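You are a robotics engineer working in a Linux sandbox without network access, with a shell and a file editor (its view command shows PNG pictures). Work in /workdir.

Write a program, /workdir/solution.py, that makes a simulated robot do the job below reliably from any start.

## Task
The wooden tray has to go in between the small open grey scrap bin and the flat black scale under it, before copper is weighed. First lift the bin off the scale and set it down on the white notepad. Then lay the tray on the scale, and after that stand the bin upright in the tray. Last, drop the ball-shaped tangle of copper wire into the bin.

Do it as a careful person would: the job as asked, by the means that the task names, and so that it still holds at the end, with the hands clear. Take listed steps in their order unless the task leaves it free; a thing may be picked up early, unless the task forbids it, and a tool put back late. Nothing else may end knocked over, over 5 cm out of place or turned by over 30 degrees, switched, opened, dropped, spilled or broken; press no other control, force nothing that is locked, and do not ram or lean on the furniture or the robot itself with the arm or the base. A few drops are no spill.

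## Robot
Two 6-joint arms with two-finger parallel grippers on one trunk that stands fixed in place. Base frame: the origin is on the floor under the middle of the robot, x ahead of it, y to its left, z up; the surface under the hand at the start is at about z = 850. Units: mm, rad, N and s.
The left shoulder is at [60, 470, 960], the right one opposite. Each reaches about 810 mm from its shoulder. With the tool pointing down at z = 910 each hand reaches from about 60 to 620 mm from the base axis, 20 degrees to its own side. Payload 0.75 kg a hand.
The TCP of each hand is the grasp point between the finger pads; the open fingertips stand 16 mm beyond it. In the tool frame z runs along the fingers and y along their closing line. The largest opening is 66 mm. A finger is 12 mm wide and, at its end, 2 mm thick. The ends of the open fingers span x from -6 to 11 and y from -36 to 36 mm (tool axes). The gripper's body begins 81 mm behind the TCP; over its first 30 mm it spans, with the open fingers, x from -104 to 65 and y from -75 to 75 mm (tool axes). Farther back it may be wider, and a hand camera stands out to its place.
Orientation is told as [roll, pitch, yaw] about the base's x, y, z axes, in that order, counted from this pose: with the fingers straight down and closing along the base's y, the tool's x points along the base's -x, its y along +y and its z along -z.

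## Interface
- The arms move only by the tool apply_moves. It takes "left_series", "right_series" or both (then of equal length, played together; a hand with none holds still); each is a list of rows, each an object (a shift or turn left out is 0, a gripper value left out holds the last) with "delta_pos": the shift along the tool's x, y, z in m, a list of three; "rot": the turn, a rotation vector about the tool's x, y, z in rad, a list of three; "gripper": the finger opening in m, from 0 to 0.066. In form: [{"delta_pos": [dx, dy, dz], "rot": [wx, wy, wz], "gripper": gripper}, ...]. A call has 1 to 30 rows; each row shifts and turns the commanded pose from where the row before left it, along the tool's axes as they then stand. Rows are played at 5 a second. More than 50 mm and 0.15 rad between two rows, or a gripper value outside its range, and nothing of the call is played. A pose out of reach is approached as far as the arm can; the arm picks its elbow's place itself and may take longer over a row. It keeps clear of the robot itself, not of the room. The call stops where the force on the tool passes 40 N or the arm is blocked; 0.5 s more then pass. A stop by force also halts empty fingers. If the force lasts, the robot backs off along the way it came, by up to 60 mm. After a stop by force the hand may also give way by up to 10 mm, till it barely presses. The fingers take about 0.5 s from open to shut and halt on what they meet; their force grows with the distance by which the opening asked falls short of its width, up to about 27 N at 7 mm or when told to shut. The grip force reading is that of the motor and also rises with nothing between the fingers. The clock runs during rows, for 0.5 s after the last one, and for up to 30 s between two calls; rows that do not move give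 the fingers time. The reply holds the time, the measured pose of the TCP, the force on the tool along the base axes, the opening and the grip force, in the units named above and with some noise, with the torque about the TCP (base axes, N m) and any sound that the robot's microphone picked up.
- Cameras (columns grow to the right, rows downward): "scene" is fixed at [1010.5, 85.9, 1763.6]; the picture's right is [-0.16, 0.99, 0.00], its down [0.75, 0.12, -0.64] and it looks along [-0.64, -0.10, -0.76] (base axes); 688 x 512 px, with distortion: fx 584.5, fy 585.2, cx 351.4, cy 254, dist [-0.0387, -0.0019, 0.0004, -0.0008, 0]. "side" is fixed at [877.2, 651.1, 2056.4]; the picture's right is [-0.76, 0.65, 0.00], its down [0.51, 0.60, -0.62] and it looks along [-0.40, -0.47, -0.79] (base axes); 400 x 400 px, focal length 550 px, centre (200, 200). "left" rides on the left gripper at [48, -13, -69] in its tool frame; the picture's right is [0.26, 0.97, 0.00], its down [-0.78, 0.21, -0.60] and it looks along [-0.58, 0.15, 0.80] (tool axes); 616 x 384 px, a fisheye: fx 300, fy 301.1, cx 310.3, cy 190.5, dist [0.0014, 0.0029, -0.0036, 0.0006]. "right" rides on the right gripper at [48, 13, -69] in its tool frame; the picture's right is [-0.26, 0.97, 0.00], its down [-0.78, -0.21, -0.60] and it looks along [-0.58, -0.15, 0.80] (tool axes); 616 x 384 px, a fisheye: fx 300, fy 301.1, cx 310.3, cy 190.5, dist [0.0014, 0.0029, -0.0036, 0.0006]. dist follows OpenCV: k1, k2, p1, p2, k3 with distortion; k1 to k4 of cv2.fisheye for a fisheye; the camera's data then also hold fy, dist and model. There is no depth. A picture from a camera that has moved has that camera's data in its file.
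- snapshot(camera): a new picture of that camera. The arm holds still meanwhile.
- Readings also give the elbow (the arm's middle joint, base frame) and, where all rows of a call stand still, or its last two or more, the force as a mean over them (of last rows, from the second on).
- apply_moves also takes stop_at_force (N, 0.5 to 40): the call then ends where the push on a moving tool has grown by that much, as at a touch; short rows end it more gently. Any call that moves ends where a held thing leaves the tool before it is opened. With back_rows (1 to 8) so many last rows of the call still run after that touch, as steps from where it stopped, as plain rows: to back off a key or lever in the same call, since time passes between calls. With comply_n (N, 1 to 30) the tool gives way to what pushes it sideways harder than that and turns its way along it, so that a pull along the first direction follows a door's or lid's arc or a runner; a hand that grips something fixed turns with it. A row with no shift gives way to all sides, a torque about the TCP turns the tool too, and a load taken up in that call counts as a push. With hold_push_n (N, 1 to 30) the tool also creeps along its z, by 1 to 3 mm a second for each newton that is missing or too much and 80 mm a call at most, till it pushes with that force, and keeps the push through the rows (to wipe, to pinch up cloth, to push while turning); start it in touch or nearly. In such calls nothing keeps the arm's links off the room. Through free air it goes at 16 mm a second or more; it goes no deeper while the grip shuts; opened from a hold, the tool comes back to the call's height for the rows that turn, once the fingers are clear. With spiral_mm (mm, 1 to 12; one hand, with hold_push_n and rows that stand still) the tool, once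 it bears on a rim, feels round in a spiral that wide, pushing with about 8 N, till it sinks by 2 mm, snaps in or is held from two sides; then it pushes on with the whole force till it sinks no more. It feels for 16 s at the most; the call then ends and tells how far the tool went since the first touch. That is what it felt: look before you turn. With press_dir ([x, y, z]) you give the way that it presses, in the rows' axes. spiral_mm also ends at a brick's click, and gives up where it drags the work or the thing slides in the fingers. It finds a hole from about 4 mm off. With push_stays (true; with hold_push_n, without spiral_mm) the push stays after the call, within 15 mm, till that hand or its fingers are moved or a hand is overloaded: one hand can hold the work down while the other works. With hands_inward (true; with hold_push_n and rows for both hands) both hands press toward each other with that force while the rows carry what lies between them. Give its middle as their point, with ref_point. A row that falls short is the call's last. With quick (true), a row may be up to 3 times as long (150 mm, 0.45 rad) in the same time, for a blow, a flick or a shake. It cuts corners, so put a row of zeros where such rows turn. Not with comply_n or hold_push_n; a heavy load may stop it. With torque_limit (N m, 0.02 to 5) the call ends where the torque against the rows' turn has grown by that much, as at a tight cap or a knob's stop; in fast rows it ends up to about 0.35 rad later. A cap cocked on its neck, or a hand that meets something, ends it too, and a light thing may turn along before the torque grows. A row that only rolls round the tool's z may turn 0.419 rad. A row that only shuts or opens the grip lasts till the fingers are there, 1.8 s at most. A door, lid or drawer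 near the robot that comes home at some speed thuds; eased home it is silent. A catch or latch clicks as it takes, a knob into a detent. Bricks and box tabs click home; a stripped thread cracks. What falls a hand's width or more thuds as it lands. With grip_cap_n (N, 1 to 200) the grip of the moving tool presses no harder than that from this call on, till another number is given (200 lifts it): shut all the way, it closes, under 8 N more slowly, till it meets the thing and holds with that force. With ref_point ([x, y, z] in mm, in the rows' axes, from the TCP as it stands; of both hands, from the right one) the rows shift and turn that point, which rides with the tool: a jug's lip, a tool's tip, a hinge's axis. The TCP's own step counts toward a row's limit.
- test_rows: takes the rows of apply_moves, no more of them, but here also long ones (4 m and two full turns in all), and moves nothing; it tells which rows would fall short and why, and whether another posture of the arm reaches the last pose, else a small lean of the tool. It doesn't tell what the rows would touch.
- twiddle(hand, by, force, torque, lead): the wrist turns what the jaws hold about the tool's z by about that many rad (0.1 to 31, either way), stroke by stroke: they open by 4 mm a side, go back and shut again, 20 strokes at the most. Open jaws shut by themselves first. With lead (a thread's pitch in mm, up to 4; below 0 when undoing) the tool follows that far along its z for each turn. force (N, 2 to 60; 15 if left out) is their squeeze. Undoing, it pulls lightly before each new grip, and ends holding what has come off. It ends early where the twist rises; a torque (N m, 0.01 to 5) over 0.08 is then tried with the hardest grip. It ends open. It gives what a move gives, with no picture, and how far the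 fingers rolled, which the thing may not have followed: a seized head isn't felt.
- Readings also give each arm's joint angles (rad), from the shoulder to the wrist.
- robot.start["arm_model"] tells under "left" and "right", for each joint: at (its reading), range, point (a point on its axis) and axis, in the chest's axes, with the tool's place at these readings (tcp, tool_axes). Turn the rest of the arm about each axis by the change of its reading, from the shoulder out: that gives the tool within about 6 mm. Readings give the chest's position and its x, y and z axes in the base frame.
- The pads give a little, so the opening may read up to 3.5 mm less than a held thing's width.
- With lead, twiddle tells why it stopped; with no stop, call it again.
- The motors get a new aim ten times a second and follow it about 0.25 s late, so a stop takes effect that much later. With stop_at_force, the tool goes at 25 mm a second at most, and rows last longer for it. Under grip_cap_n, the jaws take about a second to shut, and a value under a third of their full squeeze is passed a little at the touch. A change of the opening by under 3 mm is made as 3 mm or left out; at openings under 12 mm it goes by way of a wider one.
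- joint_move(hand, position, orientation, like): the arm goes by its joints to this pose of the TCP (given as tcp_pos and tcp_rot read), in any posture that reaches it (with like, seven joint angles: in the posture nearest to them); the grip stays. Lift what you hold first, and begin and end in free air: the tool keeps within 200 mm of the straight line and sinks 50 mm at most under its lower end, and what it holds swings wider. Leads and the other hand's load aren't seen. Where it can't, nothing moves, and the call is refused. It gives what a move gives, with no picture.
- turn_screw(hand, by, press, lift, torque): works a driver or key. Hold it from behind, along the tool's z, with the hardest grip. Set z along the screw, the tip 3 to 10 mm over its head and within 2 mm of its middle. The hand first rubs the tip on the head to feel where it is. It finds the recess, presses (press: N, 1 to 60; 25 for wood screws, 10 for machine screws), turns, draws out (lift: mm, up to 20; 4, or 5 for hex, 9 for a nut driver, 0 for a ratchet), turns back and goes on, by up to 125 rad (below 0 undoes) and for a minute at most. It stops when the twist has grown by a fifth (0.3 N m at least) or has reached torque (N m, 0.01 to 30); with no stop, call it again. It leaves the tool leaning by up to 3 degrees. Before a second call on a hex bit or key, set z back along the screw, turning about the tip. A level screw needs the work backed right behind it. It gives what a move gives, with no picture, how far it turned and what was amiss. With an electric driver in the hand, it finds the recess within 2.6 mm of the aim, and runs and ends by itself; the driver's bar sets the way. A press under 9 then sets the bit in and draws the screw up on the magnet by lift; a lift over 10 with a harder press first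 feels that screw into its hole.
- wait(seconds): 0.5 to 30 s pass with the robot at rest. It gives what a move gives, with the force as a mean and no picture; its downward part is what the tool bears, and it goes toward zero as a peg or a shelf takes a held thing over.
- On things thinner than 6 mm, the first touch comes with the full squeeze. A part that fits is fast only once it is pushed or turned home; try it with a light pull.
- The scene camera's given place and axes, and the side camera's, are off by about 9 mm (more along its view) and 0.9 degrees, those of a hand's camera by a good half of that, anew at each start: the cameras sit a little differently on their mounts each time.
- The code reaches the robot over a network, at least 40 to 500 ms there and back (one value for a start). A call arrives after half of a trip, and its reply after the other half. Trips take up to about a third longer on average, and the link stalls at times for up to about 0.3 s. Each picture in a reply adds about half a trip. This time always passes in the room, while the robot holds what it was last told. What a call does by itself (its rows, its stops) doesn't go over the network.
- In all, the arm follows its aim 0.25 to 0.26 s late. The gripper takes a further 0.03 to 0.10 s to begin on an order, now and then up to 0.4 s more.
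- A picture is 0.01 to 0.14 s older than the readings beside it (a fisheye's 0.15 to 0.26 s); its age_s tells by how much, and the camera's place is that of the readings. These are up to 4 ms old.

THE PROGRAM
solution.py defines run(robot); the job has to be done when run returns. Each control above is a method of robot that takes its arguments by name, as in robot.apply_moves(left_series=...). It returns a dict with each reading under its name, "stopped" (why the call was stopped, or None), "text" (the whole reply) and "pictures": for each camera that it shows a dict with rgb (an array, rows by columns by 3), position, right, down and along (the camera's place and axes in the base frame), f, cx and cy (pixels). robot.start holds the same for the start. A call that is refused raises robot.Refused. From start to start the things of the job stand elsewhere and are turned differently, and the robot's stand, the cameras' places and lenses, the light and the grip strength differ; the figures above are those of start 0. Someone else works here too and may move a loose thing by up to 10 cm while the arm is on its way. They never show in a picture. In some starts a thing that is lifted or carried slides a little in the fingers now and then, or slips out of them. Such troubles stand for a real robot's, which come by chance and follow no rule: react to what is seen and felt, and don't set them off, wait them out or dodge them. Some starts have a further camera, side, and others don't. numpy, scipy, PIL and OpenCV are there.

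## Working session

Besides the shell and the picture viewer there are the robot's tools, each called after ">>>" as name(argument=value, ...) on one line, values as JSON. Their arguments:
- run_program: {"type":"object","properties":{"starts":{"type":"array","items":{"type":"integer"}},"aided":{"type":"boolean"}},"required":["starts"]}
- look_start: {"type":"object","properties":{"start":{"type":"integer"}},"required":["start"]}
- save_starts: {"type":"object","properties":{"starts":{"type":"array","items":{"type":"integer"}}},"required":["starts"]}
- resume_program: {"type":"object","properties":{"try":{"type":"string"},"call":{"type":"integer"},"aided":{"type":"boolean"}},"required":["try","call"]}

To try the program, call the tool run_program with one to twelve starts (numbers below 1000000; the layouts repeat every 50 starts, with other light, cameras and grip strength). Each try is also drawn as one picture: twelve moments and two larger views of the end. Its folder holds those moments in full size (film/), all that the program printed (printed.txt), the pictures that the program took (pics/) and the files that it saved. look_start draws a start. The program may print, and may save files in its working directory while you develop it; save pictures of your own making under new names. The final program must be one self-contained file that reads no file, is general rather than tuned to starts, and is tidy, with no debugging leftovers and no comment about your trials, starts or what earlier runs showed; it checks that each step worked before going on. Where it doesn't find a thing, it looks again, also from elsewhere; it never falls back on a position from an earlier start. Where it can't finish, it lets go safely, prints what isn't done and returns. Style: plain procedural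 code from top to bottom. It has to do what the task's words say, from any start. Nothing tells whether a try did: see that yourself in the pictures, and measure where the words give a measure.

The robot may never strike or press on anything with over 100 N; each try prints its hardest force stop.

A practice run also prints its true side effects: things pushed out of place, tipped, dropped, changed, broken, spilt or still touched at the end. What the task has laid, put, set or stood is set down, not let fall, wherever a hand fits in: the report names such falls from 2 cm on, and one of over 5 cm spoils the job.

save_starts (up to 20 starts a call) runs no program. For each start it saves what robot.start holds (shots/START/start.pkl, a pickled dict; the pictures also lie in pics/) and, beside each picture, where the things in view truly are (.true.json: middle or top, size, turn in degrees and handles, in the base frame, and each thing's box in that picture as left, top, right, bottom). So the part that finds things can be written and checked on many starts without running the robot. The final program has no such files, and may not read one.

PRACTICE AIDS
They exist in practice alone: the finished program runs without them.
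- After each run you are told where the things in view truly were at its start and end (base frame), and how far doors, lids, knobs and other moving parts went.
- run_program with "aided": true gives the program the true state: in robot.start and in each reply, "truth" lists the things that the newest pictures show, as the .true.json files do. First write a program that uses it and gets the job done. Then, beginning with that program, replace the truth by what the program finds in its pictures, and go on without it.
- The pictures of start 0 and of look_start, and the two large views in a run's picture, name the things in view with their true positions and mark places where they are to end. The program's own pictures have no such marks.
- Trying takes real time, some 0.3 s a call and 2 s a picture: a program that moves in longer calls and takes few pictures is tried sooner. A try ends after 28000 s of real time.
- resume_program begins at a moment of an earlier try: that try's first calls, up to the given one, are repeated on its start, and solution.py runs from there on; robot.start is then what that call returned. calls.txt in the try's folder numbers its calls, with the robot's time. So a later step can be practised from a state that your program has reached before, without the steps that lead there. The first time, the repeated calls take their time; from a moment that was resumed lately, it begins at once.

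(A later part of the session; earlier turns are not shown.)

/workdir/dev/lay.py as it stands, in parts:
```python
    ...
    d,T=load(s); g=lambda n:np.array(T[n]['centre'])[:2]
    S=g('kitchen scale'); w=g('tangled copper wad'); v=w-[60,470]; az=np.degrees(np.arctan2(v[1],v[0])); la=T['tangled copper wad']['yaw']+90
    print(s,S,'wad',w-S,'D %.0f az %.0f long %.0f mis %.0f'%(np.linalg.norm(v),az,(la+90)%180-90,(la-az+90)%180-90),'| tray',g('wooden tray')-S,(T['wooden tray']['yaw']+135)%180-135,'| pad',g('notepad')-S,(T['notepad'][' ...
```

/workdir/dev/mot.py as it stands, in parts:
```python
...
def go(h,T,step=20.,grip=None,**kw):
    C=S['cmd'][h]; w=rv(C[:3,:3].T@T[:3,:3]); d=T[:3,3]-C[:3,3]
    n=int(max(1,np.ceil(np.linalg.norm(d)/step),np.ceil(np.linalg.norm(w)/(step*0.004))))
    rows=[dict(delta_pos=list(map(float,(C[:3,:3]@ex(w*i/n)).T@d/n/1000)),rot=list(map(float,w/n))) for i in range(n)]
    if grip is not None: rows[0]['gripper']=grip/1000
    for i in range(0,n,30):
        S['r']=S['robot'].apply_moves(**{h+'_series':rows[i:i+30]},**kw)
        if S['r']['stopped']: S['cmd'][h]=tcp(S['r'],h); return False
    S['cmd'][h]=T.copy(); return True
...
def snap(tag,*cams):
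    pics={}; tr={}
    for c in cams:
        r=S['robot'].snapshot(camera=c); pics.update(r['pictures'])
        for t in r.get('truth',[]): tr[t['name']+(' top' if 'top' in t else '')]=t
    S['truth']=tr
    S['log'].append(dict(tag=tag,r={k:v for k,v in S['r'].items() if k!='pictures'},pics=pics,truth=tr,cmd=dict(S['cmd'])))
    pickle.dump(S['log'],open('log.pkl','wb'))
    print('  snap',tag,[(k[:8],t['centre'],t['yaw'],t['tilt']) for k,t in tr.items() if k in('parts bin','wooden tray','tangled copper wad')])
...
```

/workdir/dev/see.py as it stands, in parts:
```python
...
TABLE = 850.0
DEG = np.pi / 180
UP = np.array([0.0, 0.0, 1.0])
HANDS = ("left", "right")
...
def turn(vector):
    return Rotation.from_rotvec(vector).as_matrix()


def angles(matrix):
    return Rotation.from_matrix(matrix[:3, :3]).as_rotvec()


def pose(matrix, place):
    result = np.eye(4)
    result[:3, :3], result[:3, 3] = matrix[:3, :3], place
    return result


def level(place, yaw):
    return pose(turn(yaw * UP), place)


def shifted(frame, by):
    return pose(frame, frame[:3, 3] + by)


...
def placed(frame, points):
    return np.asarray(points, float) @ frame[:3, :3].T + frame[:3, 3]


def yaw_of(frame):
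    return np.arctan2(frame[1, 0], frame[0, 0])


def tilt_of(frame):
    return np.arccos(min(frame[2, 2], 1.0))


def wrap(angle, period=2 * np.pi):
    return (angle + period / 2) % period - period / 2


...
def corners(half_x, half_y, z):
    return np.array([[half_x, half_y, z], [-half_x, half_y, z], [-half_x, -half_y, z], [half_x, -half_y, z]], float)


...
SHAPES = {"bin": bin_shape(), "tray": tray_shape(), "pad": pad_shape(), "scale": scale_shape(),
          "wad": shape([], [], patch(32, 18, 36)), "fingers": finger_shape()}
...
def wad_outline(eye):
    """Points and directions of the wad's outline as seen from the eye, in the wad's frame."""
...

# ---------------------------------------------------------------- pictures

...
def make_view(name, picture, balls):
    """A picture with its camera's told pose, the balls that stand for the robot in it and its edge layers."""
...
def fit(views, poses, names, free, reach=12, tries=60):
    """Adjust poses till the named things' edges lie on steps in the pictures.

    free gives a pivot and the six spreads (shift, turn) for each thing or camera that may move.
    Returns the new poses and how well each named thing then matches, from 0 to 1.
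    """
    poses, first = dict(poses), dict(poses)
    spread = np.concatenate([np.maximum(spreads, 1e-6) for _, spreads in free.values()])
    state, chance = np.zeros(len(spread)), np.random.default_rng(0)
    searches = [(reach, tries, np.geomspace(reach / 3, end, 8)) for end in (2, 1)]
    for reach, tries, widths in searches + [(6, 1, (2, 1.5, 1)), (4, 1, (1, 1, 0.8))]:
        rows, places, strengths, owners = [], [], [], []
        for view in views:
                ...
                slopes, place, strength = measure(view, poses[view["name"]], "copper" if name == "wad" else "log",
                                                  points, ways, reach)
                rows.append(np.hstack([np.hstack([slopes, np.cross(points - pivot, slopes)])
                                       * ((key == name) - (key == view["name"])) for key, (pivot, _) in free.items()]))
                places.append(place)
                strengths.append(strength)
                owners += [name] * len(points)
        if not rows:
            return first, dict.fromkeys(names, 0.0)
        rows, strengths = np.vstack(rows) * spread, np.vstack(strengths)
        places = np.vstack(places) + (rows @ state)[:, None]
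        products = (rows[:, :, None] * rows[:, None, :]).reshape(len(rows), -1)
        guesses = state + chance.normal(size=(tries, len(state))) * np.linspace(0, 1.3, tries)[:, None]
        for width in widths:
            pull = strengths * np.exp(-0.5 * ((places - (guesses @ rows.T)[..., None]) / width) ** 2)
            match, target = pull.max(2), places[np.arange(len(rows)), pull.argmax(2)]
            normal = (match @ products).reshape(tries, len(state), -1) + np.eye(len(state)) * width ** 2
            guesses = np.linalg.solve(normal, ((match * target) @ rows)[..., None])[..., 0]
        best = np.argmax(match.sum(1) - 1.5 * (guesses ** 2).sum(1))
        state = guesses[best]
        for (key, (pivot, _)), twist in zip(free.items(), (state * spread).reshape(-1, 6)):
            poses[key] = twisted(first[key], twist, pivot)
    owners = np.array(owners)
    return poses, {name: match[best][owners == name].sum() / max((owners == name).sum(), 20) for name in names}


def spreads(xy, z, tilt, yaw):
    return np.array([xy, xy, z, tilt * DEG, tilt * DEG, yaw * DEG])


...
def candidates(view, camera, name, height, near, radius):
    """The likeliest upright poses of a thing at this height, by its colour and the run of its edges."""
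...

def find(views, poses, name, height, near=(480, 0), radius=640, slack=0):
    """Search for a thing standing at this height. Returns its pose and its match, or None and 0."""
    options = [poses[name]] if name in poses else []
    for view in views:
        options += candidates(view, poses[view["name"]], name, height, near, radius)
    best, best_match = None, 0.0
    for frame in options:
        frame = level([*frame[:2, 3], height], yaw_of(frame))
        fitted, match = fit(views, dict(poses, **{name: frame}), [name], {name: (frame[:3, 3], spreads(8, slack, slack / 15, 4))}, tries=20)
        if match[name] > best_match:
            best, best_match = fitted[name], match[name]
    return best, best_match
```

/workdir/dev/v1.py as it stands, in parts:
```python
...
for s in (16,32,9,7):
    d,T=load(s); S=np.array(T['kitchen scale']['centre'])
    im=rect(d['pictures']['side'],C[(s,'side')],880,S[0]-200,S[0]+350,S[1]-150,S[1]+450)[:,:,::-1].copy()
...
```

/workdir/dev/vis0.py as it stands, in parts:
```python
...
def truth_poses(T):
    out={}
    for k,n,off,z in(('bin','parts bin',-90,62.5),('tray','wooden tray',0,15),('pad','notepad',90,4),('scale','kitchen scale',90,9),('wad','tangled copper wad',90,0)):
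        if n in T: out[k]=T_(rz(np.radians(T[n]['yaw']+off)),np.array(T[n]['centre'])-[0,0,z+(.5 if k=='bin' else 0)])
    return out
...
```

```bash
cd /workdir/dev; python3 - <<'E'
s=open('see.py').read()
s=s.replace('''    Returns the new poses and how well each named thing then matches, from 0 to 1.''','''    Returns the new poses and, for each named thing, how well each of its visible points matches (0 to 1).''')
s=s.replace("return first, dict.fromkeys(names, 0.0)","return first, dict.fromkeys(names, np.zeros(0))")
s=s.replace("{name: match[best][owners == name].sum() / max((owners == name).sum(), 20) for name in names}","{name: match[best][owners == name] for name in names}")
i=s.index('def find(')
s=s[:i]+'''def evidence(match):
    """How much more the edges match than they would by chance."""
    return (match - 0.42).sum()


def find(views, poses, name, height, slack=0):
    """Search for a thing that stands at this height, give or take slack. Returns its pose, or None."""
    known = name in poses
    options = [poses[name]] if known else []
    for view in views:
        options += candidates(view, poses[view["name"]], name, height, *((poses[name][:3, 3], 200) if known else ((480, 0), 640)))
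    best, most = None, 5
    for frame in options:
        frame = level([*frame[:2, 3], height], yaw_of(frame))
        free = {name: (frame[:3, 3], spreads(8, slack, slack / 6, 4))}
        fitted, match = fit(views, dict(poses, **{name: frame}), [name], free, tries=20)
        if evidence(match[name]) > most:
            best, most = fitted[name], evidence(match[name]) + 1
    return best
'''
open('see.py','w').write(s)
E
cat > act.py <<'E'
from see import *


class Trouble(Exception):
    """A step did not work; the text says what was noticed."""


# ---------------------------------------------------------------- arms
# The job is a dict: the robot and its last reply, and for each hand the pose last commanded (aim),
# how the hand lies off its readings (error) and how its camera sits (mount); then the poses of the
# things and fixed cameras, and the hand's pose in the frame of each thing that is held (grips).

DOWN = np.diag([-1.0, 1.0, -1.0])


def reading(job, hand):
    return pose(Rotation.from_euler("xyz", job["reply"][hand + "_tcp_rot"]).as_matrix() @ DOWN, job["reply"][hand + "_tcp_pos"])


def corrected(job, hand, told):
    error = job["error"][hand]
    return pose(error[:3, :3] @ told[:3, :3], told[:3, 3] + error[:3, 3])


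def as_told(job, hand, true):
    error = job["error"][hand]
    return pose(error[:3, :3].T @ true[:3, :3], true[:3, 3] - error[:3, 3])


def hand_pose(job, hand):
    return corrected(job, hand, reading(job, hand))


def tool(place, yaw=0.0, lean=0.0):
    """Fingers down, facing the way of yaw and leaning so that the tips reach that way."""
    return pose(turn(yaw * UP) @ turn([0, -lean, 0]) @ DOWN, place)


def apart(one, other):
    """Distance and angle between two poses."""
    return norm(one[:3, 3] - other[:3, 3]), norm(angles(one[:3, :3].T @ other[:3, :3]))


def between(start, end, share):
    spin = turn(share * angles(end[:3, :3] @ start[:3, :3].T))
    return pose(spin @ start[:3, :3], start[:3, 3] + share * (end[:3, 3] - start[:3, 3]))


def strain(job, hand, goal):
    """By about how many mm a pose asks too much of the arm's length or of its wrist; 0 if it is in easy reach."""
    goal = as_told(job, hand, goal)
    wrist = goal[:3, 3] - 200 * goal[:3, 2] - job["shoulder"][hand]
    length, out = norm(wrist), norm(wrist[:2])
    rise = np.arctan2(wrist[2], out) - np.arccos(np.clip((length ** 2 - 3636) / (600 * length), -1, 1))
    forearm = np.append(wrist[:2] / out * np.cos(rise), np.sin(rise))
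    bend = np.arccos(forearm @ goal[:3, 2])
    twist = abs(wrap(np.arctan2(-goal[0, 1], goal[1, 1]) - np.arctan2(wrist[1], wrist[0])))
    return max(0, length - 590, 150 * (bend - 2.1), 100 * (twist - 2.2))


def send(job, hand, rows):
    job["reply"] = job["robot"].apply_moves(**{hand + "_series": rows})
    if job["reply"]["stopped"] or "commanded pose is now" in job["reply"]["text"]:
        job["aim"][hand] = reading(job, hand)
    if job["reply"]["stopped"]:
        raise Trouble("the %s arm %s" % (hand, job["reply"]["stopped"]))


def step(job, hand, goal, speed=20):
    """One straight move that would end at the goal if the soft joints lagged just as they do now."""
    now, aim, goal = reading(job, hand), job["aim"][hand], as_told(job, hand, goal)
    lag = np.clip(aim[:3, 3] - now[:3, 3], [-20, -20, -24], [20, 20, 40])
    lag_turn = np.clip(angles(now[:3, :3].T @ aim[:3, :3]), -0.1, 0.1)
    end = pose(goal[:3, :3] @ turn(lag_turn), goal[:3, 3] + lag)
    distance, angle = apart(aim, end)
    count = int(min(30, 1 + max(distance, 250 * angle) // speed))
    way = [between(aim, end, i / count) for i in range(count + 1)]
    rows = [inv(before) @ after for before, after in zip(way, way[1:])]
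    job["aim"][hand] = end
    send(job, hand, [{"delta_pos": (row[:3, 3] / 1000).tolist(), "rot": angles(row).tolist()} for row in rows])


def move(job, hand, goal, within=4.0, stride=60, speed=15):
    """Go straight to the goal in strides, correcting by the readings, till the hand is within so many mm."""
    start = hand_pose(job, hand)
    distance, angle = apart(start, goal)
    count = int(1 + max(distance, 180 * angle) // stride)
    for i in range(1, count + 7):
        distance, angle = apart(hand_pose(job, hand), goal)
        if max(distance, 130 * angle) < within:
            break
        step(job, hand, between(start, goal, min(1, i / count)), speed)


def travel(job, hand, goal):
    """Go through free air, over the top of the bin."""
    now = hand_pose(job, hand)
    if apart(now, goal)[0] > 40:
        height = max(TABLE + 200, now[2, 3], goal[2, 3])
        for way in (now, goal):
            move(job, hand, pose(way, [*way[:2, 3], height]), 15, 250, 30)
    move(job, hand, goal)


def park(job, hand):
    """Take the hand to where its camera overlooks its half of the table and it hides nothing."""
    travel(job, hand, tool([290, 310 if hand == "left" else -310, TABLE + 280], 0, 8 * DEG))


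def lower(job, hand, goal):
    """Sink to the goal's height and feel on down till something bears. Returns how far above the goal that was."""
    move(job, hand, shifted(goal, 9 * UP), 5, 15, 6)
    stalls, height = 0, hand_pose(job, hand)[2, 3] - goal[2, 3]
    while stalls < (2 if height < 5 else 6) and height > -14:
        step(job, hand, shifted(goal, (height - 4) * UP), 3)
        before, height = height, hand_pose(job, hand)[2, 3] - goal[2, 3]
        stalls = stalls + 1 if before - height < 1.5 else 0
    return height


def fingers(job, hand, opening):
    """Open or shut the fingers. Returns the opening that they reach."""
    send(job, hand, [{"gripper": opening / 1000}, {}, {}, {}])
    return job["reply"][hand + "_grip_width"]


# ---------------------------------------------------------------- looking

HEIGHTS = {"bin": TABLE + 18, "tray": TABLE, "pad": TABLE, "wad": TABLE}


def finger_balls(job, hand):
    half = job["reply"][hand + "_grip_width"] / 2
    balls = np.array([[x, side * (half + y), z, radius] for side in (1, -1) for x, y, z, radius in
                      ((3, 3, 11, 8), (2, 6, 0, 11), (0, 11, -13, 15), (0, 16, -28, 19), (0, 22, -45, 24))])
    return np.column_stack([placed(hand_pose(job, hand), balls[:, :3]), balls[:, 3]])


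def arm_balls(job, hand):
    body = placed(hand_pose(job, hand), [[0, 0, -200], [0, 0, -150], [0, 45, -95], [0, -45, -95], [-65, 0, -105], [25, 0, -100]])
    elbow = job["reply"][hand + "_elbow"]
    middles = np.vstack([body, np.linspace(body[0], elbow, 7), np.linspace(elbow, job["shoulder"][hand], 7)])
    return np.vstack([finger_balls(job, hand), np.column_stack([middles, np.full(len(middles), 46)])])


def snap(job, *cameras):
    job["reply"] = job["robot"].wait(seconds=0.5)
    return [make_view(name, job["robot"].snapshot(camera=name)["pictures"][name],
                      finger_balls(job, name) if name in HANDS else np.vstack([arm_balls(job, hand) for hand in HANDS]))
            for name in cameras]


def calibrate_fixed(job):
    """Find the things, and from their known sizes and the level table how the fixed cameras really sit."""
    views = snap(job, *job["fixed"])
    poses = {view["name"]: view["told"] for view in views}
    names = list(HEIGHTS)
    for attempt in range(5):
        eye = poses["scene"][:3, 3]
        for name, height in HEIGHTS.items():
            frame = find(views[:1], poses, name, height, 3 if attempt else 10)
            if frame is not None:
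                poses[name] = level(eye + (frame[:3, 3] - eye) * (height - eye[2]) / (frame[2, 3] - eye[2]), yaw_of(frame))
        seen = [name for name in names if name in poses]
        free = {name: (poses[name][:3, 3], spreads(25, 0, 0, 2)) for name in seen}
        poses, match = fit(views[:1], poses, seen, dict(free, scene=(eye, spreads(7, 7, 0.6, 0.6))), 9, 1)
        if attempt and all(evidence(part) > 0.25 * len(part) for part in match.values()):
            break
    if len(seen) < 2:
        raise Trouble("the things of the job are not in sight")
    if len(views) > 1:
        poses, _ = fit(views[1:], poses, seen, {"side": (poses["side"][:3, 3], spreads(15, 10, 1, 1))}, 28, 200)
        free.update({name: (poses[name][:3, 3], spreads(7, 7, 0.6, 0.6)) for name in job["fixed"]})
        poses, _ = fit(views, poses, seen, free, 6, 1)
    job["poses"] = poses


def calibrate_mount(job, view):
    """Find how a hand's camera sits from the open fingers in its picture. Returns whether they were found."""
    hand = view["name"]
    told = job["told mount"][hand]
    poses, match = fit([dict(view, balls=np.zeros((0, 4)))], {hand: told, "fingers": np.eye(4)}, ["fingers"],
                       {hand: (told[:3, 3], spreads(5, 5, 0.35, 0.35))}, 40, 200)
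    job["mount"][hand] = poses[hand]
    return evidence(match["fingers"]) > 0.45 * len(SHAPES["fingers"]["points"])


def locate_hand(job, view, spread, reach=26):
    """Find how the hand lies off its readings from the things in its picture. Returns whether enough was seen."""
    hand, poses = view["name"], job["poses"]
    told = view["told"] @ inv(job["told mount"][hand])
    guess = corrected(job, hand, told)
    names = [name for name in poses if name in SHAPES]
    poses, match = fit([view], dict(poses, **{hand: guess @ job["mount"][hand]}), names, {hand: (guess[:3, 3], spread)}, reach, 200)
    if evidence(np.concatenate(list(match.values()))) < 6:
        return False
    true = poses[hand] @ inv(job["mount"][hand])
    job["error"][hand] = pose(true[:3, :3] @ told[:3, :3].T, true[:3, 3] - told[:3, 3])
    return True


def calibrate_hand(job, hand):
    fingers(job, hand, 66)
    for shift in ([0, 0, 0], [40, 0, -30], [-40, 0, -60]):
        move(job, hand, shifted(hand_pose(job, hand), shift))
        view, = snap(job, hand)
        if calibrate_mount(job, view) and locate_hand(job, view, spreads(10, 4, 2.5, 3), 44):
            return
    raise Trouble("the %s hand's camera does not show its fingers and the things" % hand)


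def update(job, views, name, height, slack=0):
    """Search for a thing in these views and note its pose. Returns whether it was seen."""
    frame = find(views, job["poses"], name, height, slack)
    if frame is not None:
        job["poses"][name] = frame
    return frame is not None
E
cat > dbg.py <<'E'
"""development hooks: log calls, compare with truth, keep views"""
import pickle, sys, time, numpy as np
from see import *
np.set_printoptions(precision=1,suppress=True,linewidth=200)
D=dict(truth={},n=0,looks=[])
def log(*a):
    with open('dbg.txt','a') as f: print(*a,file=f)
def tp(t,n):
    off=dict(bin=-90,tray=0,pad=90,scale=90,wad=90)[n]; return np.array(t['centre']),t['yaw']+off,t['tilt']
NM={'parts bin':'bin','wooden tray':'tray','notepad':'pad','kitchen scale':'scale','tangled copper wad':'wad'}
MID=dict(bin=62.8,tray=15,pad=4,scale=9,wad=36)
def compare(job,names=None):
    T=D['truth']; o=''
    if 'G' not in D and all(n in T and n in job['poses'] for n in('bin','tray','pad')):
        A=np.array([placed(job['poses'][n],MID[n]*UP) for n in('bin','tray','pad')]); B=np.array([T[n]['centre'] for n in('bin','tray','pad')],float); a,b=A-A.mean(0),B-B.mean(0)
        R=turn(np.arctan2(np.cross(a,b)[:,2].sum(),(a*b)[:,:2].sum())*UP); D['G']=pose(R,B.mean(0)-R@A.mean(0))
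    for n in names or job['poses']:
        if n not in MID or n not in job['poses']: continue
        F=job['poses'][n]; o+=f' | {n} {placed(F,MID[n]*UP)} y{yaw_of(F)/DEG:.1f} t{tilt_of(F)/DEG:.1f}'
        if n in T and 'G' in D:
            c,y,t=tp(T[n],n); F=D['G']@F; o+=f' (e {placed(F,MID[n]*UP)-c} {wrap(yaw_of(F)/DEG-y,180):.0f} T{t})'
    return o
class Spy:
    def __init__(s,r): s.r=r; s.start=r.start; s.Refused=r.Refused; s.job=None
    def __getattr__(s,k):
        def call(**kw):
            r=getattr(s.r,k)(**kw); D['n']+=1
            for t in r.get('truth',[]) if k=='snapshot' else []:
                if t['name'] in NM and 'centre' in t: D['truth'][NM[t['name']]]=t
            if k=='apply_moves' and s.job:
                h=[x for x in kw if x.endswith('_series')][0][:-7]; a=s.job['aim'][h]; rows=kw[h+'_series']
                extra=[l for l in r['text'].split('\n') if not l.startswith(('left','right','t:','chest','stops so far'))]
                log(f"  #{D['n']} t{r['t']} {h[0]} n{len(rows)} {np.array(r[h+'_tcp_pos'])} {np.degrees(r[h+'_tcp_rot'])} lag {a[:3,3]-r[h+'_tcp_pos']} g{r[h+'_grip_width']}/{r[h+'_finger_force']:.0f} F{np.round(r[h+'_force']).astype(int)}",*extra)
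            return r
        return call
def hook(G,names):
    for nm in names:
        if nm not in G: continue
        def mk(nm,f):
            def w(job,*a,**k):
                if isinstance(job['robot'],Spy): job['robot'].job=job
                args=[x if isinstance(x,(str,int,float)) else x['name'] if isinstance(x,dict) and 'name' in x else x[:3,3] if getattr(x,'shape',0)==(4,4) else '.' for x in a]
                if nm not in('update','locate_hand','snap','calibrate_mount'): log('>',nm,*args)
                before={n:p.copy() for n,p in job.get('poses',{}).items()}; eb=dict(job['error'])
                try: r=f(job,*a,**k)
                except Exception as e: log('!',nm,repr(e)[:300]); raise
                if nm=='snap':
                    D['looks'].append(dict(n=D['n'],views=[{k:x for k,x in v.items() if k not in('log','copper')} for v in r],truth=dict(D['truth']),job={k:(dict(x) if isinstance(x,dict) else x) for k,x in job.items() if k!='robot'}))
                    D['looks'][-1]['job']['reply'].pop('pictures',None); pickle.dump(D['looks'][-1],open('look%03d.pkl'%D['n'],'wb')); log('  snap',D['n'],*a)
                elif nm=='locate_hand':
                    h=a[0]['name']; e=job['error'][h]; log('< hand',h,r,e[:3,3],angles(e)/DEG)
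                elif nm in('update','calibrate_fixed','see_held','look_close'):
                    log('<',nm,r if not isinstance(r,np.ndarray) else '',compare(job,[x for x in a if isinstance(x,str) and x in MID] or None))
                elif isinstance(r,(bool,float,np.floating,np.bool_)): log('<',nm,r)
                return r
            return w
        G[nm]=mk(nm,G[nm])
E
```

```text
(no output)
```

```bash
cd /workdir/dev; cat > job.py <<'E'
from act import *


# ---------------------------------------------------------------- handling the bin and the tray

HALVES = {"bin": (119, 75), "tray": (130, 100)}
RIM_GRIPS = {"bin": (72, 110), "tray": (95, 25)}  # where the TCP goes: across from the middle, and up
HELD_OPENINGS = {"bin": (0.8, 9), "tray": (6, 19), "wad": (35, 65.5)}


def gap(name, frame, other, other_frame):
    """The free distance in the plan between the bin or the tray and another thing; below 0 where they overlap."""
    points = wad_outline(1e4 * UP)[0] if other == "wad" else SHAPES[other]["points"]
    beyond = np.abs(placed(inv(frame) @ other_frame, points)[:, :2]) - HALVES[name]
    return (norm(np.maximum(beyond, 0), axis=1) + np.minimum(beyond.max(1), 0)).min()


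def rim_grip(job, hand, name, goals):
    """The most upright grip on the middle of a long wall that reaches the thing and one of its goals, and that goal."""
    frame, (across, up), options = job["poses"][name], RIM_GRIPS[name], []
    for goal in goals:
        for side, yaw in ((1, 0), (1, np.pi), (-1, 0), (-1, np.pi)):
            for lean in np.arange(0, 36, 2.5):
                grip = tool([0, side * across, up], yaw, lean * DEG)
                worst = max(strain(job, hand, shifted(way @ grip, 30 * UP)) for way in (frame, goal))
                worst += 0.2 * strain(job, hand, between(frame, goal, 0.5) @ grip)
                options.append((worst + 0.5 * lean + 8 * apart(frame, goal)[1] + 0.02 * norm((frame @ grip)[:2, 3]), grip, goal))
    return min(options, key=lambda option: option[0])[1:]


def check_grip(job, hand, name):
    least, most = HELD_OPENINGS[name]
    if not least < job["reply"][hand + "_grip_width"] < most:
        raise Trouble("the %s is not in the fingers" % name)


def see_held(job, hand, name, views):
    """Measure how a thing lies in the hand."""
    check_grip(job, hand, name)
    now = hand_pose(job, hand)
    poses = dict(job["poses"], **{name: now @ inv(job["grips"][name])})
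    poses, match = fit(views, poses, [name], {name: (now[:3, 3], spreads(4, 5, 5, 3))}, 20, 200)
    if evidence(match[name]) < 5:
        raise Trouble("the %s is not seen in the hand" % name)
    job["poses"], job["grips"][name] = poses, inv(poses[name]) @ now


def carry(job, hand, name, goal, within=5.0):
    move(job, hand, goal @ job["grips"][name], within, 40, 10)
    check_grip(job, hand, name)
    job["poses"][name] = hand_pose(job, hand) @ inv(job["grips"][name])


def take_by_rim(job, hand, name, goals, height):
    """Grip a long wall from above and lift the thing till its underside is at this height."""
    poses = job["poses"]
    fingers(job, hand, 44)
    for _ in range(4):
        grip, goal = rim_grip(job, hand, name, goals)
        travel(job, hand, shifted(poses[name] @ grip, 55 * UP))
        before = poses[name]
        *views, close = snap(job, *job["fixed"], hand)
        if not update(job, views, name, before[2, 3], 2):
            raise Trouble("the %s is no longer seen where it was" % name)
        poses[name] = max((poses[name], poses[name] @ level([0, 0, 0], np.pi)), key=lambda way: way[:3, 0] @ before[:3, 0])
        locate_hand(job, close, spreads(4, 3, 1.2, 1.2))
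        if apart(before, poses[name])[0] < 15 and apart(before, poses[name])[1] < 8 * DEG:
            break
    move(job, hand, shifted(poses[name] @ grip, 40 * UP), 3)
    if name == "tray":
        lower(job, hand, poses[name] @ grip)
    else:
        move(job, hand, poses[name] @ grip, 3, 15, 8)
    fingers(job, hand, 0)
    check_grip(job, hand, name)
    job["grips"][name] = inv(poses[name]) @ hand_pose(job, hand)
    lifted = level([*poses[name][:2, 3], height], yaw_of(poses[name]))
    for _ in range(3):
        carry(job, hand, name, lifted, 3)
        see_held(job, hand, name, snap(job, *job["fixed"]))
        if abs(job["poses"][name][2, 3] - height) < 5 and tilt_of(job["poses"][name]) < 2.5 * DEG:
            break
    return goal


def set_down(job, hand, name, goal, above, within):
    """Line the thing up over its goal by sight, lower it till it bears and let go."""
    over = shifted(goal, above * UP)
    for _ in range(5):
        carry(job, hand, name, over, 0.6 * within)
        see_held(job, hand, name, snap(job, *job["fixed"]))
        distance, angle = apart(job["poses"][name], over)
        if max(distance, 110 * angle) < within:
            break
    height = lower(job, hand, goal @ job["grips"][name])
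    check_grip(job, hand, name)
    fingers(job, hand, 34)
    job["grips"].pop(name)
    job["poses"][name] = goal
    move(job, hand, shifted(hand_pose(job, hand), 70 * UP), 8, 25)


def tray_goal(job, scale):
    """Across the scale, clear of its keys on the near side, and as central as the wad and the bin allow."""
    options = []
    for along in (30, 26):
        for aside in np.arange(-36, 37, 4):
            goal = scale @ level([along, aside, 18], np.pi / 2)
            room = min([14] + [gap("tray", goal, name, job["poses"][name]) for name in ("wad", "bin")
                               if name in job["poses"] and apart(scale, job["poses"][name])[0] > 80])
            options.append((0.2 * abs(aside) - 0.1 * along - room, goal))
    return min(options, key=lambda option: option[0])[1]


def pad_goal(job, tray):
    """On the notepad, as central and as square to it as leaves room for the tray on the scale."""
    pad, options = job["poses"]["pad"], []
    away = (pad - tray)[:3, 3] * [1, 1, 0] / norm((pad - tray)[:2, 3])
    for spin in np.arange(-30, 91, 5) * DEG:
        for shift in range(0, 41, 5):
            goal = level(pad[:3, 3] + shift * away + 8 * UP, job["bin yaw"] + spin)
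            skew = abs(wrap(yaw_of(goal) - yaw_of(pad), np.pi))
            options.append((0.5 * shift + 10 * skew + 5 * abs(spin) - min(25, gap("tray", tray, "bin", goal)), goal))
    return min(options, key=lambda option: option[0])[1]


def tray_path(job, goal):
    """Two way points that take the tray low over the table and round the wad, never farther out than it lay."""
    start, options = job["poses"]["tray"], []
    for back in (0, 25, 50, 75):
        for first in (0, 0.35, 0.6):
            for second in (0.6, 0.8, 1):
                one, two = between(start, goal, first), between(start, goal, second)
                way = [start, pose(start, [start[0, 3] - back, one[1, 3], goal[2, 3]]),
                       pose(goal, [start[0, 3] - back * (second < 1), two[1, 3], goal[2, 3]]), goal]
                steps = [between(a, b, share) for a, b in zip(way, way[1:]) for share in (0.25, 0.5, 0.75, 1)]
                room = min([25] + [gap("tray", frame, name, job["poses"][name]) for frame in steps[:-3]
                                   for name in ("wad", "bin") if name in job["poses"]])
                rims = np.vstack([placed(frame, corners(130, 100, 0)) for frame in steps])
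                out = np.append(rims[rims[:, 1] > goal[1, 3] + 220, 0], 0).max() - placed(start, corners(130, 100, 0))[:, 0].max()
                worst = max(strain(job, "left", frame @ job["grips"]["tray"]) for frame in steps)
                options.append((worst + max(out, 0) - room + 0.1 * back + first - second, way[1:3]))
    return min(options, key=lambda option: option[0])[1]


def begin(robot):
    start = robot.start
    job = {"robot": robot, "reply": start, "poses": {}, "grips": {}, "mount": {},
           "fixed": [name for name in ("scene", "side") if name in start["pictures"]],
           "error": {hand: np.eye(4) for hand in HANDS},
           "shoulder": {hand: np.add(start["chest position"], start["arm_model"][hand]["point"][1]) for hand in HANDS}}
    job["aim"] = {hand: reading(job, hand) for hand in HANDS}
    job["told mount"] = {hand: inv(reading(job, hand)) @ make_view(hand, start["pictures"][hand], None)["told"] for hand in HANDS}
    return job


def bin_to_pad(job):
    poses = job["poses"]
    job["bin yaw"] = yaw_of(poses["bin"])
    poses["scale"] = poses["bin"] @ level([-20, 0, -18], 0)
    goal = pad_goal(job, tray_goal(job, poses["scale"]))
    take_by_rim(job, "right", "bin", [goal], TABLE + 40)
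    carry(job, "right", "bin", shifted(goal, 28 * UP))
    set_down(job, "right", "bin", goal, 22, 6)
    park(job, "right")
    views = snap(job, *job["fixed"])
    update(job, views, "bin", TABLE + 8, 2)
    for name in ("scale", "tray", "wad"):
        update(job, views, name, TABLE)


def tray_to_scale(job):
    goal = tray_goal(job, job["poses"]["scale"])
    goal = take_by_rim(job, "left", "tray", [goal, goal @ level([0, 0, 0], np.pi)], TABLE + 40)
    for way in tray_path(job, shifted(goal, 22 * UP)):
        carry(job, "left", "tray", way)
    set_down(job, "left", "tray", goal, 20, 5)
    park(job, "left")
    views = snap(job, *job["fixed"])
    update(job, views, "tray", TABLE + 18, 2)
    update(job, views, "wad", TABLE)
E
cat > ../solution.py <<'E'
import sys; sys.path.insert(0,'/workdir/dev')
import dbg, act, job as J
NAMES='snap update locate_hand calibrate_fixed calibrate_mount calibrate_hand see_held lower fingers travel carry take_by_rim set_down park'.split()
dbg.hook(vars(act),NAMES)
for n in NAMES:
    if hasattr(act,n): setattr(J,n,getattr(act,n))
dbg.hook(vars(J),[n for n in NAMES if not hasattr(act,n)])
from job import *
def run(robot):
    job=begin(dbg.Spy(robot))
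    for h in HANDS: park(job,h)
    calibrate_fixed(job)
    for h in HANDS: calibrate_hand(job,h)
    bin_to_pad(job)
    tray_to_scale(job)
    print(dbg.D['n'],dbg.compare(job))
E
```

```text
(no output)
```

>>> run_program(starts=[0], aided=true)

```text
start 0: the program crashed; ended at 59 s after 53 calls; force stops 0; side effects: none; picture: runs/007_start0/film.png
truly, at the start (base frame, mm): parts bin middle [460.0, -10.0, 931.0], turned 90.0 degrees; notepad middle [363.0, -294.0, 854.0], turned -146.0 degrees; wooden tray middle [391.0, 268.0, 865.0], turned -91.0 degrees; kitchen scale pan top [458.0, -10.0, 868.0], turned -90.0 degrees; wooden tray top [391.0, 268.0, 858.0], turned -91.0 degrees; tangled copper wad middle [648.0, 110.0, 886.0], turned -1.0 degrees; parts bin top [460.0, -10.0, 873.0], turned 90.0 degrees; kitchen scale middle [440.0, -10.0, 859.0], turned -90.0 degrees
truly, at the end (base frame, mm): parts bin middle [460.0, -10.0, 931.0], turned 90.0 degrees; notepad middle [363.0, -294.0, 854.0], turned -146.0 degrees; wooden tray middle [391.0, 268.0, 865.0], turned -91.0 degrees; kitchen scale pan top [458.0, -10.0, 868.0], turned -90.0 degrees; wooden tray top [391.0, 268.0, 858.0], turned -91.0 degrees; tangled copper wad middle [648.0, 110.0, 886.0], turned -1.0 degrees; parts bin top [460.0, -10.0, 873.0], turned 90.0 degrees; kitchen scale middle [440.0, -10.0, 859.0], turned -90.0 degrees; spliced lead middle [600.0, -70.0, 853.0], turned 102.0 degrees; varnish tin lid middle [600.0, -260.0, 857.0], turned 90.0 degrees; copper wire hank middle [621.0, 290.0, 858.0], turned 42.0 degrees; green scrap carton middle [674.0, 354.0, 915.0], turned 51.0 degrees
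Traceback (most recent call last):
  File "solution.py", line 14, in run
    bin_to_pad(job)
    ~~~~~~~~~~^^^^^
  File "/workdir/dev/job.py", line 162, in bin_to_pad
    take_by_rim(job, "right", "bin", [goal], TABLE + 40)
    ~~~~~~~~~~~^^^^^^^^^^^^^^^^^^^^^^^^^^^^^^^^^^^^^^^^^
  File "/workdir/dev/dbg.py", line 45, in w
    try: r=f(job,*a,**k)
           ~^^^^^^^^^^^^
  File "/workdir/dev/job.py", line 75, in take_by_rim
    check_grip(job, hand, name)
    ~~~~~~~~~~^^^^^^^^^^^^^^^^^
  File "/workdir/dev/job.py", line 34, in check_grip
    raise Trouble("the %s is not in the fingers" % name)
act.Trouble: the bin is not in the fingers
```

```bash
cd /workdir; ls; ls dev runs; cat solution.py; cat runs/007_start0/dbg.txt
```

```text
dev
pics
runs
shots
solution.py
start0
dev:
__pycache__
a.jpg
act.py
b.jpg
cal.pkl
cams.pkl
col.py
common.py
dbg.py
dims.py
dims2.py
fing.py
fing2.py
hand.pkl
hand.py
job.py
lay.py
m0.jpg
m1.jpg
m2.jpg
m3.jpg
mot.py
mounts.pkl
mounts2.pkl
see.py
t1.py
t2.py
t3.py
t4.py
t5.py
t6.py
t7.py
tst.py
v1.py
vis0.py

runs:
003_start0
004_start0
005_start0
006_start1
006_start16
006_start18
006_start2
006_start3
006_start4
006_start5
006_start8
007_start0
import sys; sys.path.insert(0,'/workdir/dev')
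import dbg, act, job as J
NAMES='snap update locate_hand calibrate_fixed calibrate_mount calibrate_hand see_held lower fingers travel carry take_by_rim set_down park'.split()
dbg.hook(vars(act),NAMES)
for n in NAMES:
    if hasattr(act,n): setattr(J,n,getattr(act,n))
dbg.hook(vars(J),[n for n in NAMES if not hasattr(act,n)])
from job import *
def run(robot):
    job=begin(dbg.Spy(robot))
    for h in HANDS: park(job,h)
    calibrate_fixed(job)
    for h in HANDS: calibrate_hand(job,h)
    bin_to_pad(job)
    tray_to_scale(job)
    print(dbg.D['n'],dbg.compare(job))
> park left
> travel left [ 290.  310. 1130.]
  #1 t1.9 l n6 [ 292.1  307.5 1178. ] [ 0.  -7.1 -0.1] lag [-2.1  2.5  2.9] g66.0/0 F[ 8 -9 12]
  #2 t3.3 l n4 [ 290.   311.1 1131.2] [-0.2 -8.   0.1] lag [-2.1  1.4  1.7] g66.0/0 F[ 9 -7  9]
> park right
> travel right [ 290. -310. 1130.]
  #3 t5.3 r n7 [ 291.7 -309.  1177.5] [ 0.1 -7.1  0. ] lag [-1.6 -1.   3.1] g66.0/0 F[ 9  8 12]
  #4 t6.7 r n4 [ 290.7 -311.2 1131.4] [-0.1 -8.   0.1] lag [-2.3  0.2  1.7] g66.0/0 F[11  7  9]
> calibrate_fixed
  snap 7 scene side
< calibrate_fixed None  | bin [465.9  -3.5 930.8] y0.3 t0.0 (e [-0.1 -0.7 -0.1] 0 T0) | tray [396.8 275.5 865. ] y89.4 t0.0 (e [-0.1  0.3  0.1] 0 T0) | pad [ 369.2 -286.5  854. ] y-55.5 t0.0 (e [0.1 0.4 0.1] 0 T0) | wad [653.9 117.4 886. ] y88.0 t0.0 (e [0.  0.1 0.1] -1 T0)
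> calibrate_hand left
> fingers left 66
  #8 t15.2 l n4 [ 289.4  312.1 1130.2] [-0.3 -8.   0.1] lag [-1.5  0.4  2.7] g66.0/0 F[ 6 -5  3]
< fingers 66.0
  snap 10 left
< calibrate_mount True
< hand left True [2.4 8.  0.8] [-2.6  1.2  1.2]
> calibrate_hand right
> fingers right 66
  #11 t18.1 r n4 [ 289.6 -311.6 1130.9] [-0.1 -8.1  0.1] lag [-1.2  0.6  2.2] g66.0/0 F[6 3 4]
< fingers 66.0
  snap 13 right
< calibrate_mount True
< hand right True [5.  9.2 0.7] [ 0.8 -2.1 -0.2]
> take_by_rim right bin . 890.0
> fingers right 44
  #14 t21.0 r n4 [ 289.6 -311.3 1130.9] [ 0.  -8.2  0.1] lag [-1.2  0.3  2.2] g43.9/0 F[8 7 7]
< fingers 43.9
> travel right [ 466.3  -75.5 1033. ]
  #15 t22.6 r n5 [ 372.2 -202.2 1135.6] [  0.1 -10.    0.1] lag [ 2.   4.5 -2.5] g43.9/0 F[-10 -12 -10]
  #16 t24.1 r n5 [ 430.2 -127.4 1137.8] [  0.3 -11.    0.3] lag [33.1 47.2 -9.4] g43.9/0 F[-8 -9 -5]
  #17 t24.9 r n1 [ 430.6 -127.1 1132.3] [ -0.4 -10.2   0.4] lag [ 50.6  62.4 -10.8] g43.9/0 F[-2 -2  0]
  #18 t25.7 r n1 [ 434.6 -122.4 1112.1] [-2.3 -9.   1.1] lag [46.6 57.7  8. ] g43.9/0 F[13 12  4]
  #19 t26.4 r n1 [ 429.6 -127.6 1140.1] [  0.1 -11.4   0.5] lag [51.6 62.9 -1.2] g43.9/0 F[-4 -5  0]
  #20 t27.2 r n1 [ 433.5 -122.9 1111. ] [-2.7 -8.7  1.1] lag [47.7 58.2 18.7] g43.9/0 F[11 12  6]
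  #21 t28.2 r n1 [ 427.8 -127.  1138.9] [  0.1 -10.9   0.3] lag [53.4 62.3 10.7] g43.9/0 F[-5 -4 -2]
  #22 t29.0 r n1 [ 433.3 -123.8 1117.9] [-1.8 -9.9  1.1] lag [47.9 59.1 23.7] g43.9/0 F[15 15  8]
  #23 t30.4 r n4 [ 415.4 -143.1 1076.3] [ -1.5 -10.    1.2] lag [51.9 58.9 22.5] g43.9/0 F[16 18  9]
  #24 t31.8 r n4 [ 427.2 -128.4 1051.2] [  0.9 -11.8   0.1] lag [54.  63.7  3.6] g43.9/0 F[1 1 6]
  #25 t32.8 r n2 [ 426.2 -127.2 1032. ] [ -0.4 -10.6   0.4] lag [55.  62.5  4. ] g43.9/0 F[2 2 6]
  #26 t33.6 r n1 [ 425.5 -127.8 1027.6] [ -1.1 -10.    0.5] lag [55.7 63.1  8.7] g43.9/0 F[-14 -15  -8]
  #27 t34.5 r n1 [ 425.6 -127.7 1029.6] [ -1.3 -10.1   1. ] lag [55.6 63.  11.4] g43.9/0 F[-5 -8 -3]
  #28 t35.2 r n1 [ 426.1 -125.9 1029.7] [ -1.  -10.4   1. ] lag [55.1 61.2 14.1] g43.9/0 F[5 6 3]
  #29 t36.0 r n1 [ 426.1 -125.9 1029.7] [ -0.9 -10.4   0.7] lag [55.1 61.2 16.7] g43.9/0 F[ 1  0 -2]
  #30 t36.9 r n1 [ 425.7 -126.3 1030.7] [ -1.1 -10.3   0.7] lag [55.5 61.6 18.3] g43.9/0 F[-7 -8 -9]
  snap 34 scene side right
< update True  | bin [466.2  -3.2 931.4] y0.3 t0.2 (e [ 0.3 -0.4  0.5] 0 T0)
< hand right True [ 3.6 13.5  1.4] [ 0.6 -2.  -0.2]
  #35 t41.6 r n2 [ 428.1 -128.3 1014.9] [ -0.8 -10.1   0.6] lag [55.1 59.6 19.2] g43.9/0 F[13 14  5]
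  #36 t42.4 r n1 [ 428.3 -128.5 1012.4] [ -0.8 -10.1   0.7] lag [54.9 59.8 23.9] g43.9/0 F[ 3  3 -4]
  #37 t43.2 r n1 [ 428.1 -129.3 1013.9] [ -0.8 -10.1   0.6] lag [55.1 60.6 27.2] g43.9/0 F[ 6  7 -4]
  #38 t44.0 r n1 [ 427.9 -129.4 1018.2] [ -0.4 -10.5   0.5] lag [55.3 60.7 26.2] g43.9/0 F[10 10  1]
  #39 t45.0 r n1 [ 428.1 -129.2 1018.6] [ -0.3 -10.6   0.5] lag [55.1 60.5 24.7] g43.9/0 F[ 0  0 -6]
  #40 t45.8 r n1 [ 427.9 -129.5 1018.9] [ -0.3 -10.5   0.5] lag [55.3 60.8 23. ] g43.9/0 F[ 9 11  2]
  #41 t46.5 r n1 [ 428.  -129.4 1019.1] [ -0.3 -10.6   0.5] lag [55.2 60.7 21.1] g43.9/0 F[13 13  4]
  #42 t48.3 r n6 [ 399.9 -160.4 1011.3] [ -0.6 -10.2   0.9] lag [55.1 59.1 20.5] g43.9/0 F[13 14  4]
  #43 t49.3 r n2 [ 403.9 -157.7 1012.8] [  0.4 -11.3   0.2] lag [58.2 64.6 10. ] g43.9/0 F[ -9 -10  -5]
  #44 t50.5 r n3 [ 411.6 -149.6  995.5] [ -0.2 -10.8   0.4] lag [57.5 64.6  8.4] g43.9/0 F[-10 -12  -3]
  #45 t51.5 r n2 [ 418.3 -142.   985.6] [ -0.5 -10.4   0.5] lag [57.8 65.2  8.4] g43.9/0 F[-11 -13  -3]
  #46 t52.5 r n2 [ 424.7 -133.8  977. ] [ -0.6 -10.4   0.5] lag [58.5 65.1  8.5] g43.9/0 F[-11 -13  -3]
  #47 t53.3 r n1 [ 424.9 -133.5  976.8] [ -0.5 -10.4   0.5] lag [58.3 64.8  8.9] g43.9/0 F[-11 -12  -2]
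  #48 t54.1 r n1 [ 425.3 -132.9  977.2] [ -0.5 -10.4   0.5] lag [57.9 64.2  8.9] g43.9/0 F[-11 -13  -3]
  #49 t54.8 r n1 [ 425.4 -132.8  977.3] [ -0.5 -10.5   0.5] lag [57.8 64.1  8.7] g43.9/0 F[-12 -10  -3]
  #50 t55.6 r n1 [ 424.8 -131.5  976.9] [ -0.2 -10.2   0.9] lag [58.4 62.8  9. ] g43.9/0 F[-14 -13  -3]
  #51 t56.4 r n1 [ 425.9 -132.2  977.4] [ -0.5 -10.4   0.5] lag [57.3 63.5  8.8] g43.9/0 F[-12 -14  -5]
  #52 t57.2 r n1 [ 426.  -132.1  977.9] [ -0.5 -10.4   0.5] lag [57.2 63.4  8. ] g43.9/0 F[-13 -13  -5]
> fingers right 0
  #53 t58.8 r n4 [ 426.2 -132.   977.9] [ -0.5 -10.4   0.5] lag [57.  63.3  8. ] g0.0/20 F[-5 -5  0]
< fingers 0.0
! take_by_rim Trouble('the bin is not in the fingers')
```

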